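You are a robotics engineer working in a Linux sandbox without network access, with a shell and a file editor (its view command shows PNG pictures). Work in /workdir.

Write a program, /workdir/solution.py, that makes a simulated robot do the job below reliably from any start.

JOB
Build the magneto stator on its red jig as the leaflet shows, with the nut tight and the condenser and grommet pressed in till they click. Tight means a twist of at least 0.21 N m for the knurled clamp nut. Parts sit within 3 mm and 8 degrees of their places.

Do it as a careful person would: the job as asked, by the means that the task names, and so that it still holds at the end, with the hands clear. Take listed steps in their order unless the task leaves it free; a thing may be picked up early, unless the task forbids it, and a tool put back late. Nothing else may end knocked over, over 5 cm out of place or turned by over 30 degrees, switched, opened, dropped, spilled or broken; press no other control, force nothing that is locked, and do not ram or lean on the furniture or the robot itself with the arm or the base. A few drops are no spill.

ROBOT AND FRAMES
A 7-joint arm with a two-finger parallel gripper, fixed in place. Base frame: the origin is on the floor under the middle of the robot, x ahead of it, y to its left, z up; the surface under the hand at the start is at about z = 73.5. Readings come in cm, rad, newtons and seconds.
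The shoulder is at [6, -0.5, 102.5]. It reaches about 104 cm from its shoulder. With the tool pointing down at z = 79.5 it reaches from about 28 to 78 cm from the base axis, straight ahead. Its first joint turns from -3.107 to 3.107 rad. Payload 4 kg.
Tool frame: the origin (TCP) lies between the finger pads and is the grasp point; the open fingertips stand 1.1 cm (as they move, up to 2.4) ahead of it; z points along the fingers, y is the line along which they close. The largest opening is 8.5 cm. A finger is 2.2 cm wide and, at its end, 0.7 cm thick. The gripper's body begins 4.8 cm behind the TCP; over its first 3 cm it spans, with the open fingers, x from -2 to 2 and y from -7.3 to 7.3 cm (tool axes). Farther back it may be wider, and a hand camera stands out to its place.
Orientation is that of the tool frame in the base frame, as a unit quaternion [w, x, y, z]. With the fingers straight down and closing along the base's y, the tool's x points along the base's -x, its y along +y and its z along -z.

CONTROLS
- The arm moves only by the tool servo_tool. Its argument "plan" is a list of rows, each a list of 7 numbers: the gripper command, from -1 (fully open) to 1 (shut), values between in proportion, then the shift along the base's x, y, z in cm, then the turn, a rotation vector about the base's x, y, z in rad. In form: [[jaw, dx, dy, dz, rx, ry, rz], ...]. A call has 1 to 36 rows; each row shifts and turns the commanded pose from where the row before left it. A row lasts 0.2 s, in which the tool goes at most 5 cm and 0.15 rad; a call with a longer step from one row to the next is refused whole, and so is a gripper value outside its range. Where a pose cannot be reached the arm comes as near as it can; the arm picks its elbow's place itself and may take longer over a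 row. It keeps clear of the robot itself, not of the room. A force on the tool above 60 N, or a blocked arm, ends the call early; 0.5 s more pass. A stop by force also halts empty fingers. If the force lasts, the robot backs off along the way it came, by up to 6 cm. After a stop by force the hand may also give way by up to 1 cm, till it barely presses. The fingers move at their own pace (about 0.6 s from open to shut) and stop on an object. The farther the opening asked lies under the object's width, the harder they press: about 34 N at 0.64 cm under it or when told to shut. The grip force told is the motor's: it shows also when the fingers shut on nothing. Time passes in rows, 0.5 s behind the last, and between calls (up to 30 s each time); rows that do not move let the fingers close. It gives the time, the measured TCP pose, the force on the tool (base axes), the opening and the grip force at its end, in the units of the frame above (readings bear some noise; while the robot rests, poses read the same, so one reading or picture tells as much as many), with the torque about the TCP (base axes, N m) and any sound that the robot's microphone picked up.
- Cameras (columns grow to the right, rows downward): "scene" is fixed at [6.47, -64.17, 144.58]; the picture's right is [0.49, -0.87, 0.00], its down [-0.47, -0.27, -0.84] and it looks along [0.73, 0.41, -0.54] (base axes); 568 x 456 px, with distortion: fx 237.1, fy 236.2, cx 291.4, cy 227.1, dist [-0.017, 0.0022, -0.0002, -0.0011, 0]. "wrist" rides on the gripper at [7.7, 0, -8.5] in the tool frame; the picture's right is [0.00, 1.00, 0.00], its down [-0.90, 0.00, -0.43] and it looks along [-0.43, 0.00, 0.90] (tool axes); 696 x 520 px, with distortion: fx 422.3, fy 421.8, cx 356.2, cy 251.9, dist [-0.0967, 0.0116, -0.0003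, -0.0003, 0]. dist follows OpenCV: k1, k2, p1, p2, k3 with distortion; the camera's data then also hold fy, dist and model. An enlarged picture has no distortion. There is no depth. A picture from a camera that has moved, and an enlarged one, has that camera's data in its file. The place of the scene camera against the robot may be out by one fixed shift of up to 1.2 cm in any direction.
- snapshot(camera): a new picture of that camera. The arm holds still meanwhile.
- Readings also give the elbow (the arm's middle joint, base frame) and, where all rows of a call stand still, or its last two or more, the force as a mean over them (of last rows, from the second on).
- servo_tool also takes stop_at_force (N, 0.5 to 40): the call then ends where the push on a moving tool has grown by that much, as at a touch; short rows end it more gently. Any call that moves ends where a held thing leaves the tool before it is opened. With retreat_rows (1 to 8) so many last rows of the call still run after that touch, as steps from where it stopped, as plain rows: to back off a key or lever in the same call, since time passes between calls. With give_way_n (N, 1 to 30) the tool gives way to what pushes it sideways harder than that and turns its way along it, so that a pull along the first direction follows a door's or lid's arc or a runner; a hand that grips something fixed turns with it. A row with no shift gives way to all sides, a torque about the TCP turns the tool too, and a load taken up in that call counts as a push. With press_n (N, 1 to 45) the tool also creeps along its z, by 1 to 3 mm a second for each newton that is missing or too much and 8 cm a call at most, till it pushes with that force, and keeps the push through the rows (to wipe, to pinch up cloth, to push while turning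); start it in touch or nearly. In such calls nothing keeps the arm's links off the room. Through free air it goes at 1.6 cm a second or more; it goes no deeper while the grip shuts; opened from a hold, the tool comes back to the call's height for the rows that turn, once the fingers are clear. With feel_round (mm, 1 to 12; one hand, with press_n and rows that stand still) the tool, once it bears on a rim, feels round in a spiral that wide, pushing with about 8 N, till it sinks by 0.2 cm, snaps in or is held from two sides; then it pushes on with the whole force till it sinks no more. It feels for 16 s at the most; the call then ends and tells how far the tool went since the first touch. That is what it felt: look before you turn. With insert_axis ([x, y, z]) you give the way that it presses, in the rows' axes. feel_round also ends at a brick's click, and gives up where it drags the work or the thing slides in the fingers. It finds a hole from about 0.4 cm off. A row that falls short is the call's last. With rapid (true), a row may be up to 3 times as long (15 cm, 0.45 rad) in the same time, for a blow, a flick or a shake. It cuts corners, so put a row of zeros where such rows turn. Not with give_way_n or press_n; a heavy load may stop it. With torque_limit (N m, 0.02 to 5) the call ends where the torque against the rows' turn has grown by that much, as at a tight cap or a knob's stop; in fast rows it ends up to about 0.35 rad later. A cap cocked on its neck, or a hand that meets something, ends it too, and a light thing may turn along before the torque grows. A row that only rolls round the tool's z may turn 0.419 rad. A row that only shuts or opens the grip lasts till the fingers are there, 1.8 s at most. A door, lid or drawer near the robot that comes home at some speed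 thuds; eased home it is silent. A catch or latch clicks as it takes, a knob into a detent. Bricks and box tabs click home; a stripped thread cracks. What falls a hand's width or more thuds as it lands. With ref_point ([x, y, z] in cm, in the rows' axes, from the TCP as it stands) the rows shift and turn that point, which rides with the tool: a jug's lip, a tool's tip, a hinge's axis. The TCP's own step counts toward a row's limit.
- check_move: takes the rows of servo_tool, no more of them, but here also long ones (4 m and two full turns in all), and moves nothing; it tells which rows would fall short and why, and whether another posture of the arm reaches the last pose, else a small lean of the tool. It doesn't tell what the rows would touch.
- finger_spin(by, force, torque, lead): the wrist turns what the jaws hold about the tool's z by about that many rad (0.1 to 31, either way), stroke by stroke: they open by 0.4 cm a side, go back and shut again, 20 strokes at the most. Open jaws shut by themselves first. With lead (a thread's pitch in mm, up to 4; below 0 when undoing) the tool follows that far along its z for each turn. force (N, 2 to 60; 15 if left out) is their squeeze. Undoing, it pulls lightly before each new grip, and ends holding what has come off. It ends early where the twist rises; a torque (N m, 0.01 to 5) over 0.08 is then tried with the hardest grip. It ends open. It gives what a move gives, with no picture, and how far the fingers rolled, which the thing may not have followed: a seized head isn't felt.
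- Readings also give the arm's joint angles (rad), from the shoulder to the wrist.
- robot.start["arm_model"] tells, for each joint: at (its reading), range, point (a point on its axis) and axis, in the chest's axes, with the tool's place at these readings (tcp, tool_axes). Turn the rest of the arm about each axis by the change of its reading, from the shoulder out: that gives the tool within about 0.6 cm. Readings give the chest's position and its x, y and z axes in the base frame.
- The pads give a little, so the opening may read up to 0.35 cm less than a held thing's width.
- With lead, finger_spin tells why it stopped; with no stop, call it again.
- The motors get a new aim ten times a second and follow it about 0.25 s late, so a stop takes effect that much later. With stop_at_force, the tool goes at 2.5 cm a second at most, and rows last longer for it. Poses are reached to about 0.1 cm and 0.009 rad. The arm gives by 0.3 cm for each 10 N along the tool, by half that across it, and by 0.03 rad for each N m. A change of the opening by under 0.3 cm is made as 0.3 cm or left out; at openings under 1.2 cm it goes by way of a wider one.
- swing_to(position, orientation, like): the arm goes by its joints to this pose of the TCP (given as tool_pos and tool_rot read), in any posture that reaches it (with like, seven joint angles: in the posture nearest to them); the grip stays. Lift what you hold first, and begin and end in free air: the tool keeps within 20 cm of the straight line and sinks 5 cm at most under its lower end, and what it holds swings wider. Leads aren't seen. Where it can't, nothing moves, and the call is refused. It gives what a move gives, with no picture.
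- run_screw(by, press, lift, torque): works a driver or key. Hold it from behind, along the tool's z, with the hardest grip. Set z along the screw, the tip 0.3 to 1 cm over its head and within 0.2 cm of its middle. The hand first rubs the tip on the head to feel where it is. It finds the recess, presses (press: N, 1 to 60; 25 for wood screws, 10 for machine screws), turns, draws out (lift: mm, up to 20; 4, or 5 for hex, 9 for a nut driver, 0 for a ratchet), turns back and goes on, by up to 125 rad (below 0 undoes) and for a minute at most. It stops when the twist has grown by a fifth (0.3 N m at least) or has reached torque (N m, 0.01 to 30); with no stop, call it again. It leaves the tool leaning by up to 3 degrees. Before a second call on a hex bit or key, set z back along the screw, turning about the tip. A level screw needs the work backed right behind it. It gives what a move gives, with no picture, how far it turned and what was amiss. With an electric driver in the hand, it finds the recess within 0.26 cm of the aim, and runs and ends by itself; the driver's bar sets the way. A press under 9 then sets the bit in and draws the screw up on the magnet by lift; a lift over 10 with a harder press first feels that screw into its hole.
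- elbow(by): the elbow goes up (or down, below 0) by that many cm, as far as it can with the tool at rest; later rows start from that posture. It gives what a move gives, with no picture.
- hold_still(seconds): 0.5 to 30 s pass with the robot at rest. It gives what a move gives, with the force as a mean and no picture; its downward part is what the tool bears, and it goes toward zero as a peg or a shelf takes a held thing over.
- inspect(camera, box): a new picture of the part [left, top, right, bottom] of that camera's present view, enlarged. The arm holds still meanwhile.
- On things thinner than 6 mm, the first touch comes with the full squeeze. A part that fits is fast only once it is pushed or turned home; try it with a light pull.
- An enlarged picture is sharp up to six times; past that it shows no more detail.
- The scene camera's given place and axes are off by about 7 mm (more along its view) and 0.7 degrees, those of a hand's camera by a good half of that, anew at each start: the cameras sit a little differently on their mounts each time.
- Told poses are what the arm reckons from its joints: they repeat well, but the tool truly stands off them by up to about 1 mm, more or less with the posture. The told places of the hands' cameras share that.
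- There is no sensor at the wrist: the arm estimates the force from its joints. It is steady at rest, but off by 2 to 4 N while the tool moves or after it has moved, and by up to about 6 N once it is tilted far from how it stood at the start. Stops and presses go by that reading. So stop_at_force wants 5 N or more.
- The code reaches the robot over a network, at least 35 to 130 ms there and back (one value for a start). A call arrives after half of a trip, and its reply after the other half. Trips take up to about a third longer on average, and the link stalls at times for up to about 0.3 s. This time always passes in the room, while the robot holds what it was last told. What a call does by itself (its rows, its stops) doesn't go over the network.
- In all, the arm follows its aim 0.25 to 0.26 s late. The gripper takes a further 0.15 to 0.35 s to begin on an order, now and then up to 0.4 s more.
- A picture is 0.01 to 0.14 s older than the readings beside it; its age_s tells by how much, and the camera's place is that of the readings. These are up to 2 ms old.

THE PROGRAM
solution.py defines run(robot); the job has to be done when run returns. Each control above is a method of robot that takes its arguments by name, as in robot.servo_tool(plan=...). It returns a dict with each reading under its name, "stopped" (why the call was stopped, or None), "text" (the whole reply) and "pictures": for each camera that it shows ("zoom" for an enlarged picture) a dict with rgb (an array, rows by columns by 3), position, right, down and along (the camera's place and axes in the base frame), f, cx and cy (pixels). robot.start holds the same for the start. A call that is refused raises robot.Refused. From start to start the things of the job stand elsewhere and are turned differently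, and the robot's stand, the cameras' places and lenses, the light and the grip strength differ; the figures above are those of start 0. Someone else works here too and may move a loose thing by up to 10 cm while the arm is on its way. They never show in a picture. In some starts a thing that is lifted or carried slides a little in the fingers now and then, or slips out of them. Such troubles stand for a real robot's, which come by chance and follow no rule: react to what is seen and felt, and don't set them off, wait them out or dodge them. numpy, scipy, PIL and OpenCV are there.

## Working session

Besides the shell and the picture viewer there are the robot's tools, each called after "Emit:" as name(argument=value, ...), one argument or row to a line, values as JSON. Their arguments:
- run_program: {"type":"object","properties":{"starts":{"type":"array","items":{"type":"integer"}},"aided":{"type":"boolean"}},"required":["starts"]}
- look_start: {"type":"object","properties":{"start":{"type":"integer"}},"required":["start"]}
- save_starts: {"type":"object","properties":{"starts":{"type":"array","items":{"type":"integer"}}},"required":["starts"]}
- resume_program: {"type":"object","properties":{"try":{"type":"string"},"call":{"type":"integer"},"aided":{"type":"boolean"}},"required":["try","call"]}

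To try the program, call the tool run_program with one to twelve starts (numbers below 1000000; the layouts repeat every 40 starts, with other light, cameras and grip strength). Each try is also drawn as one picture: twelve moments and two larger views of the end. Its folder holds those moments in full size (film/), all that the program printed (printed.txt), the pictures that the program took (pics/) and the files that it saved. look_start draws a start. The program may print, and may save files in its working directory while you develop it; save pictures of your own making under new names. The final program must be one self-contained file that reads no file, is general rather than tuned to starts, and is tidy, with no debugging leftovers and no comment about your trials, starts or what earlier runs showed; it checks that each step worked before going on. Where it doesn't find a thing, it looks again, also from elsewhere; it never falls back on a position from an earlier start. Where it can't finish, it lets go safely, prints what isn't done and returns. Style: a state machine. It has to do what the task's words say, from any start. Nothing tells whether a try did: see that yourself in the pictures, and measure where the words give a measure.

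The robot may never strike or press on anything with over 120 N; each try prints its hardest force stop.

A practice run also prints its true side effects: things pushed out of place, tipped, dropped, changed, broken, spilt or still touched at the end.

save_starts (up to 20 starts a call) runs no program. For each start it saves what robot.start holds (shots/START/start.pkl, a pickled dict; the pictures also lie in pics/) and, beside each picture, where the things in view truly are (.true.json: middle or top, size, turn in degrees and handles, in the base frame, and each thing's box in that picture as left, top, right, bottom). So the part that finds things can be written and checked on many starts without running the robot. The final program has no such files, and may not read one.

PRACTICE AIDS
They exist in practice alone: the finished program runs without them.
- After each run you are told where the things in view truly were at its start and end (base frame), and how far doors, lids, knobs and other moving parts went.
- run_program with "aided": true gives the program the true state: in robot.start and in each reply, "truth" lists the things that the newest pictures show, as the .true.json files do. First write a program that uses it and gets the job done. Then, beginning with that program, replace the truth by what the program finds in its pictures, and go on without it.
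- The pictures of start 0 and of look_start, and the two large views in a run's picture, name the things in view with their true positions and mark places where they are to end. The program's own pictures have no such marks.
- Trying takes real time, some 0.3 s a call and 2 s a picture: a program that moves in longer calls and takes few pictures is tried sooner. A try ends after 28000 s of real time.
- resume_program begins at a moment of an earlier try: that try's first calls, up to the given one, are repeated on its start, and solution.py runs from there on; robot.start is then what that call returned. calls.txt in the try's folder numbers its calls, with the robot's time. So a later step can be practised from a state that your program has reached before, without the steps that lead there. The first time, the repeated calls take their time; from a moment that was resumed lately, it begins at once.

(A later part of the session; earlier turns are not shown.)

```bash
cd /workdir && for r in runs/026_start*/ runs/025_start*/ runs/024_start*/; do echo "== $r"; grep -A14 "TIGHTEN" $r/log.txt | grep -E "finger|torque" | sed -E "s/\{'by.*1.25\}//" | cut -c1-200; done
```

```text
== runs/026_start41/
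 320.6     #153 finger 0  [ 0.09 -0.02  6.74] F [-0. -0. -1.] w 4.52 e131 q7 -3.0 mean force: [-0.02, -0.84, -0.9] | fingers rolled: 15.533 | strokes: 6
 393.6     #155 finger 0  [ 0.02 -0.05  6.22] F [-2. -2. -0.] w 4.48 e130 q7 -2.9 mean force: [-2.07, -1.59, -0.32] | fingers rolled: 15.708 | strokes: 6
 464.7     #158 finger 0  [-0.03  0.02  6.65] F [-2. -3.  0.] w 4.48 e132 q7 1.7 mean force: [-2.09, -3.33, 0.19] | fingers rolled: 9.791 | strokes: 7 | stopped: the twist at the wrist rose to the tor
 468.0     #161 servo_ 18 {'torque_limit': 0.3} [-0.03  0.01  6.53] F [-0. -0. -0.] w 2.96 e132 q7 1.7 joints allow a turn about the tool's z of: [5.934, -1.745] | stopped in row 3: the torque grew by
== runs/026_start43/
 376.8     #191 finger 0  [ 0.07 -0.01  7.08] F [-0. -0. -2.] w 4.45 e130 q7 -2.9 mean force: [-0.67, -0.73, -1.65] | fingers rolled: 15.184 | strokes: 6
 436.9     #193 finger 0  [0.04 0.06 6.65] F [-2. -2.  0.] w 4.45 e130 q7 -2.9 mean force: [-1.6, -1.86, 0.33] | fingers rolled: 12.566 | strokes: 5
 501.4     #195 finger 0  [ 0.04 -0.05  6.37] F [ 0. -2. -2.] w 4.45 e134 q7 -0.8 mean force: [-0.22, -1.1, -2.09] | fingers rolled: 9.652 | strokes: 6 | stopped: the twist at the wrist rose to the to
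 504.8     #198 servo_ 18 {'torque_limit': 0.3} [-0.03  0.07  6.45] F [ 0. -0. -2.] w 2.94 e134 q7 -0.8 joints allow a turn about the tool's z of: [2.793, -4.887] | stopped in row 3: the torque grew b
== runs/026_start45/
 289.9     #131 finger 0  [0.02 0.   6.95] F [ 0. -0.  0.] w 4.44 e130 q7 -3.0 mean force: [-0.04, -0.05, 0.34] | fingers rolled: 15.882 | strokes: 6
 367.3     #134 finger 0  [-0.   -0.    6.32] F [-1.  0.  1.] w 4.35 e132 q7 -2.2 mean force: [-0.84, 0.52, 0.99] | fingers rolled: 17.977 | strokes: 6
 395.6     #136 finger 0  [-0.02 -0.05  6.38] F [-0. -1. -1.] w 4.44 e132 q7 -2.1 mean force: [-0.04, -0.91, -0.71] | fingers rolled: 3.351 | strokes: 3 | stopped: the twist at the wrist rose to the t
 398.9     #139 servo_ 18 {'torque_limit': 0.3} [0.05 0.02 6.44] F [ 2. -1. -2.] w 2.99 e132 q7 -2.1 joints allow a turn about the tool's z of: [1.396, -6.283] | stopped in row 3: the torque grew by t
== runs/026_start71/
 281.8     #130 finger 0  [0.   0.03 6.91] F [-2.  0. -0.] w 4.49 e131 q7 -3.0 mean force: [-2.02, -0.04, -0.48] | fingers rolled: 15.533 | strokes: 6
 355.1     #132 finger 0  [ 0.05 -0.    6.29] F [-1. -0.  0.] w 4.44 e130 q7 -2.9 mean force: [-1.43, -0.23, 0.2] | fingers rolled: 15.708 | strokes: 6
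 428.1     #134 finger 0  [-0.6   0.02  6.04] F [-0.  0.  1.] w 0.0 e124 q7 -0.1 mean force: [-0.18, 0.08, 0.78] | fingers rolled: 9.442 | strokes: 6 | stopped: the grip shut on nothing
 431.5     #136 finger 0  [-0.23  0.43  6.4 ] F [-0. -0. -2.] w 0.0 e124 q7 -0.1 mean force: [-2.54, 3.28, -1.24] | fingers rolled: 0.0 | strokes: 0 | stopped: the grip shut on nothing
 436.5     #139 servo_ 18 {'torque_limit': 0.3} [-0.18  0.49  6.47] F [-1. -0. -0.] w 0.0 e124 q7 -0.2 joints allow a turn about the tool's z of: [2.967, -4.712] | stopped in row 7: the held thing lef
 440.6     #141 finger 0  [-0.18  0.5   6.47] F [-1.  0. -0.] w 0.0 e124 q7 -0.2 mean force: [-0.98, 0.47, -0.17] | fingers rolled: 0.0 | strokes: 0 | stopped: the jaws are shut, and hold nothing
== runs/026_start73/
 402.9     #195 finger 0  [-0.03  0.04  6.72] F [ 2. -0.  0.] w 4.49 e126 q7 -2.8 mean force: [1.38, -0.02, 0.38] | fingers rolled: 15.708 | strokes: 6
 475.3     #197 finger 0  [-0.01  0.01  6.28] F [ 1. -1.  1.] w 4.49 e126 q7 -2.8 mean force: [1.17, -1.05, 0.73] | fingers rolled: 15.708 | strokes: 6
 529.7     #199 finger 0  [ 0.01 -0.02  6.29] F [-0. -2.  1.] w 4.44 e130 q7 -0.5 mean force: [-0.25, -1.83, 0.81] | fingers rolled: 6.702 | strokes: 5 | stopped: the twist at the wrist rose to the to
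 537.1     #202 servo_ 18 {'torque_limit': 0.3} [ 0.01 -0.02  6.41] F [ 0. -1. -0.] w 2.96 e130 q7 -0.8 joints allow a turn about the tool's z of: [2.618, -4.712]
 566.5     #204 finger 0  [-0.01 -0.01  6.41] F [ 0. -1.  1.] w 4.49 e130 q7 -0.2 mean force: [0.36, -0.43, 0.76] | fingers rolled: 2.286 | strokes: 4 | stopped: the twist at the wrist rose to the tor
 570.1     #207 servo_ 18 {'torque_limit': 0.3} [-0.01  0.01  6.45] F [ 0. -1.  0.] w 2.96 e130 q7 -0.2 joints allow a turn about the tool's z of: [3.316, -3.84] | stopped in row 3: the torque grew by
== runs/026_start74/
 276.1     #130 finger 0  [-0.11  0.01  6.89] F [1. 0. 0.] w 4.44 e131 q7 -3.0 mean force: [1.51, 0.26, 0.15] | fingers rolled: 16.232 | strokes: 6
 352.7     #133 finger 0  [-0.05  0.05  6.13] F [ 1. -0. -1.] w 4.41 e132 q7 -2.3 mean force: [1.28, -0.17, -0.82] | fingers rolled: 17.977 | strokes: 6
 382.6     #135 finger 0  [-0.16 -0.03  6.5 ] F [ 2.  0. -0.] w 4.44 e132 q7 -2.2 mean force: [1.4, 0.29, -0.39] | fingers rolled: 3.526 | strokes: 3 | stopped: the twist at the wrist rose to the torq
 386.0     #138 servo_ 18 {'torque_limit': 0.3} [-0.02  0.06  6.48] F [ 1.  0. -1.] w 2.97 e132 q7 -2.3 joints allow a turn about the tool's z of: [1.222, -6.283] | stopped in row 3: the torque grew b
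== runs/026_start76/
 276.8     #130 finger 0  [-0.03  0.03  6.74] F [ 2. -1.  0.] w 4.48 e131 q7 -2.9 mean force: [1.69, -0.48, 0.09] | fingers rolled: 17.628 | strokes: 6
 349.9     #132 finger 0  [-0.02  0.01  6.27] F [ 0. -0. -0.] w 4.48 e130 q7 -2.9 mean force: [0.48, -0.53, -0.3] | fingers rolled: 15.708 | strokes: 6
 390.4     #134 finger 0  [-0.05  0.03  6.52] F [ 1. -1. -1.] w 4.48 e134 q7 -0.7 mean force: [0.8, -0.74, -1.12] | fingers rolled: 4.381 | strokes: 4 | stopped: the twist at the wrist rose to the tor
 394.0     #137 servo_ 18 {'torque_limit': 0.3} [ 0.04 -0.04  6.48] F [-0. -1.  0.] w 2.97 e134 q7 -0.7 joints allow a turn about the tool's z of: [2.967, -4.712] | stopped in row 3: the torque grew b
== runs/026_start77/
 328.4     #159 finger 0  [-0.09  0.02  6.81] F [ 0.  0. -0.] w 4.53 e129 q7 -2.8 mean force: [0.23, 0.33, -0.18] | fingers rolled: 16.057 | strokes: 6
 402.8     #161 finger 0  [-0.08  0.03  6.13] F [1. 0. 1.] w 4.49 e128 q7 -2.8 mean force: [1.25, 0.19, 0.82] | fingers rolled: 15.708 | strokes: 6
 446.6     #163 finger 0  [-0.01  0.03  6.47] F [ 0.  1. -0.] w 4.49 e130 q7 -2.1 mean force: [0.53, 0.72, -0.16] | fingers rolled: 5.794 | strokes: 4 | stopped: the twist at the wrist rose to the tor
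 449.9     #166 servo_ 18 {'torque_limit': 0.3} [-0.01  0.03  6.47] F [ 0.  1. -0.] w 2.97 e130 q7 -2.2 joints allow a turn about the tool's z of: [1.222, -6.109] | stopped in row 3: the torque grew b
== runs/025_start31/
 382.8     #190 finger 0  [ 0.05 -0.03  6.9 ] F [0. 0. 0.] w 4.45 e130 q7 -3.0 mean force: [0.39, -0.04, -0.06] | fingers rolled: 17.977 | strokes: 6
 460.2     #193 finger 0  [ 0.   -0.02  6.3 ] F [-1. -1. -0.] w 4.45 e132 q7 -2.2 mean force: [-0.59, -0.99, -0.1] | fingers rolled: 17.977 | strokes: 6
 525.1     #195 finger 0  [-0.03  0.02  6.46] F [-0. -1. -1.] w 4.48 e128 q7 -3.1 mean force: [-0.39, -0.73, -0.88] | fingers rolled: 10.315 | strokes: 7
 548.6     #198 finger 0  [-0.01 -0.    6.48] F [-0.  0. -1.] w 4.48 e132 q7 2.0 mean force: [-0.42, 0.44, -0.86] | fingers rolled: 0.035 | strokes: 2 | stopped: the twist at the wrist rose to the tor
 552.4     #201 servo_ 18 {'torque_limit': 0.3} [-0.02 -0.    6.48] F [-0.  1. -1.] w 2.97 e132 q7 1.9 joints allow a turn about the tool's z of: [6.109, -1.571] | stopped in row 3: the torque grew by
== runs/025_start32/
 291.6     #131 finger 0  [ 0.07 -0.03  6.94] F [-0.  0. -0.] w 4.48 e130 q7 -2.9 mean force: [-0.05, 0.22, -0.5] | fingers rolled: 16.232 | strokes: 6
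 365.7     #133 finger 0  [ 0.   -0.02  6.58] F [-0. -0.  0.] w 4.48 e130 q7 -2.9 mean force: [-0.4, -0.04, 0.07] | fingers rolled: 15.708 | strokes: 6
 436.6     #135 finger 0  [0.03 0.02 6.51] F [-0.  0. -0.] w 4.45 e134 q7 1.1 mean force: [-0.21, 0.01, -0.46] | fingers rolled: 7.697 | strokes: 7 | stopped: the twist at the wrist rose to the torque
 439.5     #138 servo_ 18 {'torque_limit': 0.3} [0.02 0.   6.49] F [-0. -1. -1.] w 2.96 e134 q7 1.1 joints allow a turn about the tool's z of: [4.712, -2.967] | stopped in row 3: the torque grew by th
== runs/025_start34/
== runs/025_start35/
 356.9     #165 finger 0  [-0.03  0.01  6.92] F [-1.  0. -1.] w 4.48 e130 q7 -2.9 mean force: [-0.94, 0.17, -1.05] | fingers rolled: 16.406 | strokes: 6
 430.1     #167 finger 0  [ 0.02 -0.01  6.26] F [-1. -0.  0.] w 4.45 e130 q7 -2.9 mean force: [-1.3, -0.23, 0.1] | fingers rolled: 15.708 | strokes: 6
 471.3     #169 finger 0  [-0.03 -0.02  6.38] F [-0. -1. -0.] w 4.48 e133 q7 -1.8 mean force: [-0.23, -1.49, -0.18] | fingers rolled: 5.794 | strokes: 4 | stopped: the twist at the wrist rose to the t
 474.8     #172 servo_ 18 {'torque_limit': 0.3} [-0.02  0.03  6.52] F [-1.  0. -1.] w 2.96 e133 q7 -1.8 joints allow a turn about the tool's z of: [1.745, -5.934] | stopped in row 2: the torque grew b
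== runs/025_start37/
 302.5     #131 finger 0  [-0.05 -0.01  6.75] F [-1. -1. -1.] w 4.49 e129 q7 -2.9 mean force: [-1.28, -1.28, -0.85] | fingers rolled: 17.628 | strokes: 6
 376.1     #133 finger 0  [ 0.02 -0.01  6.18] F [ 0. -0. -1.] w 4.44 e128 q7 -2.9 mean force: [0.24, -0.5, -0.96] | fingers rolled: 15.708 | strokes: 6
 418.2     #135 finger 0  [ 0.01 -0.08  6.43] F [-1. -2. -1.] w 4.49 e131 q7 -1.2 mean force: [-0.47, -1.94, -1.4] | fingers rolled: 4.887 | strokes: 4 | stopped: the twist at the wrist rose to the to
 421.3     #138 servo_ 18 {'torque_limit': 0.3} [-0.   -0.07  6.43] F [-0. -2. -1.] w 2.96 e131 q7 -1.2 joints allow a turn about the tool's z of: [2.269, -5.061] | stopped in row 2: the torque grew b
== runs/025_start38/
 292.1     #141 finger 0  [-0.07  0.11  6.89] F [-1.  0. -0.] w 4.45 e128 q7 -2.9 mean force: [-1.41, 0.25, -0.48] | fingers rolled: 15.533 | strokes: 6
 364.4     #143 finger 0  [0.   0.08 6.27] F [-1.  1.  0.] w 4.4 e128 q7 -2.9 mean force: [-1.36, 1.18, 0.29] | fingers rolled: 15.708 | strokes: 6
 414.9     #145 finger 0  [0.02 0.03 6.41] F [-1.  2. -0.] w 4.45 e131 q7 -0.8 mean force: [-0.93, 1.82, -0.24] | fingers rolled: 6.51 | strokes: 5 | stopped: the twist at the wrist rose to the torque
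 418.1     #148 servo_ 18 {'torque_limit': 0.3} [-0.04  0.14  6.54] F [0. 2. 1.] w 2.91 e131 q7 -0.8 joints allow a turn about the tool's z of: [2.793, -4.538] | stopped in row 3: the torque grew by t
== runs/025_start39/
 302.2     #140 finger 0  [ 0.05 -0.06  6.9 ] F [ 2.  2. -0.] w 4.44 e131 q7 -3.0 mean force: [1.53, 1.89, -0.3] | fingers rolled: 15.359 | strokes: 6
 378.8     #143 finger 0  [ 0.02 -0.03  6.07] F [-0.  3.  1.] w 4.44 e132 q7 -2.2 mean force: [0.03, 2.71, 1.39] | fingers rolled: 17.977 | strokes: 6
 416.1     #145 finger 0  [-0.01  0.05  6.47] F [-0.  0.  0.] w 4.44 e134 q7 -0.8 mean force: [-0.38, 0.62, 0.33] | fingers rolled: 4.241 | strokes: 4 | stopped: the twist at the wrist rose to the tor
 419.5     #148 servo_ 18 {'torque_limit': 0.3} [-0.03  0.04  6.47] F [2. 3. 2.] w 2.93 e134 q7 -0.8 joints allow a turn about the tool's z of: [2.793, -4.712] | stopped in row 3: the torque grew by t
== runs/025_start40/
 302.4     #142 finger 0  [-0.02 -0.08  6.88] F [ 1. -1.  0.] w 4.49 e129 q7 -2.8 mean force: [0.91, -0.8, 0.34] | fingers rolled: 17.104 | strokes: 6
 362.3     #144 finger 0  [ 0.02 -0.07  6.27] F [ 1. -2. -1.] w 4.44 e128 q7 -2.8 mean force: [0.96, -1.65, -1.09] | fingers rolled: 12.566 | strokes: 5
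 424.3     #146 finger 0  [ 0.01 -0.05  6.16] F [2. 0. 0.] w 4.44 e131 q7 -1.1 mean force: [1.88, -0.08, 0.34] | fingers rolled: 8.098 | strokes: 6 | stopped: the twist at the wrist rose to the torque
 427.4     #149 servo_ 18 {'torque_limit': 0.3} [-0.01  0.01  6.49] F [ 2. -1. -0.] w 2.96 e131 q7 -1.1 joints allow a turn about the tool's z of: [2.443, -4.887] | stopped in row 3: the torque grew b
== runs/024_start21/
 283.4     #131 finger 0  [0.04 0.   6.89] F [0. 1. 0.] w 4.44 e129 q7 -3.0 mean force: [0.71, 1.5, 0.21] | fingers rolled: 16.755 | strokes: 6
 360.2     #134 finger 0  [ 0.02 -0.01  6.18] F [1. 1. 1.] w 4.44 e131 q7 -2.3 mean force: [1.2, 0.54, 1.2] | fingers rolled: 17.977 | strokes: 6
 387.9     #136 finger 0  [0.03 0.01 6.42] F [0. 0. 0.] w 4.4 e132 q7 -1.4 mean force: [0.39, 0.52, 0.32] | fingers rolled: 2.723 | strokes: 3 | stopped: the twist at the wrist rose to the torque aske
 391.1     #139 servo_ 18 {'torque_limit': 0.3} [0.02 0.01 6.49] F [ 2.  0. -0.] w 3.0 e132 q7 -1.4 joints allow a turn about the tool's z of: [2.094, -5.411] | stopped in row 3: the torque grew by th
== runs/024_start22/
 280.0     #131 finger 0  [0.   0.01 6.87] F [-1.  1.  1.] w 4.44 e128 q7 -2.9 mean force: [-0.77, 0.96, 1.22] | fingers rolled: 13.788 | strokes: 5
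 352.7     #133 finger 0  [0.02 0.02 6.34] F [-1. -0.  1.] w 4.44 e128 q7 -2.9 mean force: [-1.4, -0.58, 0.89] | fingers rolled: 15.708 | strokes: 6
 414.9     #135 finger 0  [0.01 0.   6.29] F [-1.  1.  1.] w 4.48 e130 q7 -1.4 mean force: [-0.98, 0.61, 0.9] | fingers rolled: 8.552 | strokes: 6 | stopped: the twist at the wrist rose to the torque 
 418.0     #138 servo_ 18 {'torque_limit': 0.3} [0.   0.01 6.5 ] F [-2.  0. -0.] w 2.92 e130 q7 -1.4 joints allow a turn about the tool's z of: [2.094, -5.236] | stopped in row 3: the torque grew by t
== runs/024_start23/
 288.2     #140 finger 0  [ 0.06 -0.02  7.04] F [ 2. -0.  1.] w 4.44 e130 q7 -2.9 mean force: [1.62, -0.4, -0.08] | fingers rolled: 15.708 | strokes: 6
 361.4     #142 finger 0  [ 0.03 -0.03  6.59] F [ 0. -1. -1.] w 4.44 e129 q7 -2.9 mean force: [0.09, -1.47, -1.03] | fingers rolled: 15.708 | strokes: 6
 412.0     #144 finger 0  [-0.    0.02  6.35] F [ 1. -1.  0.] w 4.44 e134 q7 -0.5 mean force: [0.9, -0.68, 0.36] | fingers rolled: 6.493 | strokes: 5 | stopped: the twist at the wrist rose to the torq
 414.8     #147 servo_ 18 {'torque_limit': 0.3} [-0.04  0.02  6.44] F [ 1. -0.  0.] w 2.96 e134 q7 -0.5 joints allow a turn about the tool's z of: [3.142, -4.363] | stopped in row 2: the torque grew b
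== runs/024_start24/
 272.7     #130 finger 0  [-0.01 -0.1   6.96] F [ 1. -1. -1.] w 4.49 e131 q7 -2.9 mean force: [1.26, -0.62, -0.63] | fingers rolled: 15.708 | strokes: 6
 345.6     #132 finger 0  [ 0.03 -0.11  6.55] F [-0. -0. -0.] w 4.49 e130 q7 -2.9 mean force: [-0.38, -0.33, -0.26] | fingers rolled: 15.708 | strokes: 6
 395.4     #134 finger 0  [ 0.01 -0.09  6.41] F [ 0. -1. -1.] w 4.45 e134 q7 -0.5 mean force: [0.07, -0.82, -1.18] | fingers rolled: 6.493 | strokes: 5 | stopped: the twist at the wrist rose to the to
 399.1     #137 servo_ 18 {'torque_limit': 0.3} [ 0.02 -0.08  6.54] F [ 0. -1. -1.] w 2.96 e134 q7 -0.5 joints allow a turn about the tool's z of: [3.316, -4.363] | stopped in row 3: the torque grew b
== runs/024_start25/
 274.4     #130 finger 0  [0.03 0.01 6.87] F [ 1. -2.  2.] w 4.45 e130 q7 -3.0 mean force: [0.73, -2.25, 1.54] | fingers rolled: 15.359 | strokes: 6
 350.9     #133 finger 0  [-0.04 -0.04  6.05] F [ 2. -1.  0.] w 4.45 e132 q7 -2.2 mean force: [2.0, -1.07, 0.46] | fingers rolled: 17.977 | strokes: 6
 388.9     #135 finger 0  [-0.    0.02  6.59] F [ 2. -2.  0.] w 4.45 e134 q7 -0.8 mean force: [1.7, -2.16, 0.18] | fingers rolled: 4.241 | strokes: 4 | stopped: the twist at the wrist rose to the torq
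 392.6     #138 servo_ 18 {'torque_limit': 0.3} [-0.    0.03  6.47] F [ 1. -1.  3.] w 2.96 e134 q7 -0.8 joints allow a turn about the tool's z of: [2.793, -4.887] | stopped in row 3: the torque grew b
== runs/024_start26/
 307.4     #145 finger 0  [ 0.01 -0.04  6.95] F [-0.  1.  1.] w 4.5 e131 q7 -2.9 mean force: [-0.28, 0.72, 0.98] | fingers rolled: 15.359 | strokes: 6
 380.4     #147 finger 0  [-0.01 -0.01  6.35] F [ 2. -0. -0.] w 4.43 e130 q7 -2.9 mean force: [1.62, -0.31, -0.1] | fingers rolled: 15.708 | strokes: 6
 458.3     #149 finger 0  [ 0.02 -0.03  6.5 ] F [ 3. -1. -0.] w 4.43 e132 q7 -1.0 mean force: [3.04, -0.88, -0.24] | fingers rolled: 10.105 | strokes: 8 | stopped: the twist at the wrist rose to the t
 461.8     #152 servo_ 18 {'torque_limit': 0.3} [0.02 0.03 6.51] F [ 4.  0. -0.] w 2.94 e132 q7 -1.0 joints allow a turn about the tool's z of: [2.443, -5.236] | stopped in row 2: the torque grew by t
== runs/024_start27/
 273.5     #130 finger 0  [-0.02  0.02  6.88] F [ 1. -1.  1.] w 4.44 e128 q7 -2.9 mean force: [0.49, -1.43, 0.87] | fingers rolled: 16.057 | strokes: 6
 333.9     #132 finger 0  [-0.01 -0.02  6.48] F [-1. -0.  1.] w 4.44 e128 q7 -2.8 mean force: [-0.95, -0.34, 1.32] | fingers rolled: 12.392 | strokes: 5
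 388.4     #134 finger 0  [ 0.07 -0.    6.37] F [ 0. -1.  2.] w 4.44 e129 q7 -2.0 mean force: [-0.21, -0.78, 1.77] | fingers rolled: 8.954 | strokes: 5 | stopped: the twist at the wrist rose to the to
 391.8     #137 servo_ 18 {'torque_limit': 0.3} [-0.04 -0.01  6.48] F [ 0. -1.  1.] w 2.97 e129 q7 -2.0 joints allow a turn about the tool's z of: [1.222, -6.109] | stopped in row 3: the torque grew b
== runs/024_start28/
 284.5     #130 finger 0  [-0.04  0.    7.01] F [3. 0. 1.] w 4.45 e131 q7 -3.0 mean force: [2.8, 0.05, 0.91] | fingers rolled: 16.232 | strokes: 6
 361.6     #133 finger 0  [-0.    0.    6.24] F [ 1. -1. -1.] w 4.45 e132 q7 -2.2 mean force: [1.12, -1.29, -1.44] | fingers rolled: 17.977 | strokes: 6
 391.1     #135 finger 0  [-0.   -0.04  6.44] F [-0. -1.  0.] w 4.45 e133 q7 -2.0 mean force: [-0.06, -1.16, 0.13] | fingers rolled: 3.578 | strokes: 3 | stopped: the twist at the wrist rose to the to
 394.7     #138 servo_ 18 {'torque_limit': 0.3} [-0.03 -0.02  6.46] F [ 2. -0.  0.] w 2.92 e133 q7 -2.0 joints allow a turn about the tool's z of: [1.396, -6.109] | stopped in row 3: the torque grew b
== runs/024_start29/
== runs/024_start30/
 308.4     #140 finger 0  [0.03 0.01 6.71] F [-1.  0.  0.] w 4.48 e129 q7 -2.5 mean force: [-1.29, -0.32, -0.17] | fingers rolled: 17.977 | strokes: 6
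 369.2     #142 finger 0  [ 0.01 -0.03  6.11] F [0. 0. 1.] w 4.48 e128 q7 -2.8 mean force: [0.46, 0.04, 0.75] | fingers rolled: 12.915 | strokes: 5
 424.1     #144 finger 0  [ 0.02 -0.04  6.2 ] F [-0. -1.  1.] w 4.54 e132 q7 -0.3 mean force: [-0.63, -0.62, 1.08] | fingers rolled: 7.191 | strokes: 5 | stopped: the twist at the wrist rose to the to
 427.2     #147 servo_ 18 {'torque_limit': 0.3} [-0.01 -0.02  6.52] F [-0.  0.  2.] w 2.94 e132 q7 -0.3 joints allow a turn about the tool's z of: [3.316, -4.014] | stopped in row 2: the torque grew b
```

```bash
cd /workdir && python3 - <<'E'
import cv2, numpy as np
ims=[cv2.imread(f'runs/026_start71/fit/{n:03d}.jpg') for n in (27,36,42)]
cv2.imwrite('v/a.png', np.vstack([cv2.resize(i,(1200,448)) for i in ims]))
E
sed -n 128,140p runs/026_start71/calls.txt | cut -c1-300; cat src/30_arm.py
```

```text
128 216.0 s servo_tool
129 219.8 s servo_tool
130 281.8 s finger_spin
131 282.6 s servo_tool
132 355.1 s finger_spin
133 355.9 s servo_tool
134 428.1 s finger_spin
135 429.4 s servo_tool
136 431.5 s finger_spin
137 432.8 s servo_tool
138 434.4 s servo_tool
139 436.5 s servo_tool
140 437.9 s servo_tool


# ---------------------------------------------------------------- the arm

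DOWN = rot_y(PI)
MOST_TILT = 1.06
UPPER_ARM, FOREARM, HAND_LENGTH = 42.08, 31.43, 30.95


def upright(pos, yaw, lean=(0, 0, 0)):
    """A tool pose with the fingers down, turned by yaw and then leaned by a rotation vector."""
    return frame(pos, lean) @ rot_z(yaw) @ DOWN


def yaw_and_lean(T):
    lean = turn_between(-EZ, T[:3, 2])
    flat = turned(T, -lean)
    return np.arctan2(-flat[1, 0], -flat[0, 0]), lean


def tilt_of(T):
    return np.arccos(np.clip(-T[2, 2], -1, 1))


class Arm:
    """Moves the tool, and keeps the newest readings and the pose that the motors aim at."""

    def __init__(self, robot):
        self.robot, self.asked, self.clicked = robot, OPEN, False
        joints = np.array(robot.start['arm_model']['point']) + robot.start['chest position']
        self.shoulder = np.r_[joints[0, :2], joints[1, 2]]
        self.read(robot.start)

    def read(self, reply):
        w, x, y, z = reply['tool_rot']
        self.pose = self.aim = frame(reply['tool_pos'], Rotation.from_quat([x, y, z, w]).as_rotvec())
        self.width = float(reply['grip_width'])
        self.force = np.array(reply['contact_force'], float)
        self.joints = reply['joint angles']
        roll = self.joints[6] + PI
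        self.roll = roll + wrap(self.posture(self.pose)[3] - roll)
        self.stopped = reply['stopped']
        heard = reply.get('heard', '')
        self.clicked = (self.clicked or 'snap' in heard or 'click' in heard) and 'pop' not in heard
        return not self.stopped

    def call(self, control, **arguments):
        return self.read(getattr(self.robot, control)(**arguments))

    def posture(self, T):
        """With the elbow up: the wrist's distance, its bend, its twist and its roll (0 to 2 pi)."""
        x, z = T[:3, 0], T[:3, 2]
        to = T[:3, 3] - HAND_LENGTH * z - self.shoulder
        far = math.hypot(*to)
        along = to / far
        side = np.array([-to[1], to[0], 0]) / math.hypot(*to[:2])
        foot = (UPPER_ARM ** 2 - FOREARM ** 2 + far ** 2) / (2 * far)
        fore = (far - foot) * along - math.sqrt(max(UPPER_ARM ** 2 - foot ** 2, 0)) * cross(along, side)
        hinge = cross(fore, z)
        size = math.hypot(*hinge) + 1e-9
        return (far, math.atan2(size, fore @ z), math.acos(side @ hinge / size),
                math.atan2(-x @ hinge, x @ cross(hinge, z)) % (2 * PI))

    def reaches(self, T):
        far, bend, twist, _ = self.posture(T)
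        return 26 < far < 71.7 and 0.1 + 0.25 * twist < bend < 1.95 and twist < 1.8

    def passes(self, T):
        far, bend, twist, _ = self.posture(T)
        return 25 < far < 72.7 and 0.05 + 0.15 * twist < bend < 2.0 and twist < 1.9

    def awkward(self, T):
        """Grows as the pose nears the end of the last joint's range, or a stretched arm or wrist."""
        far, bend, _, roll = self.posture(T)
        return 5 * max(abs(roll - PI) - 2.8, 0) + 0.3 * max(far - 68, 0) + 5 * max(0.6 - bend, 0)

    def roll_to(self, goal, roll):
        """The roll with which to arrive at the goal from this roll, and the effort of it."""
        end = self.posture(goal)[3]
        return min(((abs(e - roll) + 12 * max(abs(e - PI) - 2.95, 0), e)
                    for e in (end - 2 * PI, end, end + 2 * PI)))[::-1]

    def effort(self, goal):
        return self.roll_to(goal, self.roll)[1]

    def between(self, start, roll, goal):
        """The straight way to the goal that the last joint can follow, and the angle turned on it."""
        (yaw0, lean0), (yaw1, lean1) = yaw_and_lean(start), yaw_and_lean(goal)
        a, b = start[:3, 3], goal[:3, 3]
        bearings = [np.arctan2(*(p - self.shoulder)[1::-1]) for p in (a, b)]
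        swing = self.roll_to(goal, roll)[0] - roll + bearings[1] - bearings[0]
        swing += wrap(yaw1 - yaw0 - swing)
        return (lambda s: upright(a + (b - a) * s, yaw0 + swing * s, lean0 + (lean1 - lean0) * s),
                np.hypot(swing, 1.2 * norm(lean1 - lean0)))

    def path(self, goals, state=None, step=4.6):
        """Poses, a row apart, that lead through the goals."""
        (pose, roll), poses = state or (self.aim, self.roll), []
        for goal in goals:
            way, angle = self.between(pose, roll, goal)
            rows = max(gap(pose, goal)[0] / step, angle / 0.13)
            speeds = np.r_[0.5, np.ones(int(np.ceil(rows)) - 1), 0.5] if rows > 0.5 else np.ones(1)
            poses += [way(s) for s in np.cumsum(speeds) / speeds.sum()]
            pose, roll = goal, self.roll_to(goal, roll)[0]
        return poses

    def follow(self, poses, **options):
        """Runs through the poses; False if the move was stopped."""
        jaw = float(np.clip(1 - 2 * self.asked / OPEN, -1, 1))
        for k in range(0, len(poses), 36):
            some = poses[k:k + 36]
            rows = [[jaw, *np.r_[b[:3, 3] - a[:3, 3], turn_of(b @ inv(a))].round(5).tolist()]
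                    for a, b in zip([self.aim, *some], some)]
            if not self.call('servo_tool', plan=rows, **options):
                return False
            off = step_between(some[-1], self.pose)
            if norm(off[:3]) < 0.25 and norm(off[3:]) < 0.03 and 'press_n' not in options:
                self.aim = stepped(some[-1], off * 0.2 * (norm(self.force) < 5))
        return True

    def move(self, *goals, step=4.6, **options):
        return self.follow(self.path(goals, step=step), **options)

    def face_front(self):
        """Swings the arm round if its shoulder faces backward, where the first joint soon runs out."""
        bearing = np.arctan2(*(self.pose[:3, 3] - self.shoulder)[1::-1])
        if abs(self.joints[0] - bearing) > PI / 2:
            x, y, z, w = Rotation.from_matrix(self.pose[:3, :3]).as_quat()
            self.call('swing_to', position=self.pose[:3, 3].tolist(), orientation=[w, x, y, z],
                      like=[bearing, 0.4, 0, 1.4, 0, 1.3, self.posture(self.pose)[3] - PI])

    def creep(self, goal, force=6, step=0.12):
        """Moves slowly; returns whether something was met on the way."""
        return not self.move(goal, step=step, stop_at_force=force)

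    def grip(self, width):
        """Opens or shuts the fingers to that width; 0 squeezes."""
        self.asked = width
        self.follow([self.aim])

    def feel(self):
        """Feels round for the hole that the held part bears beside, and pushes it down into it."""
        self.follow([self.aim] * 2, press_n=10, feel_round=2, insert_axis=[0, 0, -1])

    def bear_down(self, force):
        """Keeps up a push straight down. A loaded arm gives outward, so it is aimed a little inward."""
        way = unit(0.25 * unit((self.shoulder - self.pose[:3, 3]) * (1, 1, 0)) - EZ)
        return self.follow([self.aim] * 4, press_n=force, insert_axis=way.tolist())

    def meets_twist(self, torque):
        """Whether a short, slow turn to the right meets that much torque."""
        self.follow([turned(self.aim, -0.02 * k * EZ) for k in range(1, 19)], torque_limit=torque)
        return 'torque' in str(self.stopped)
```

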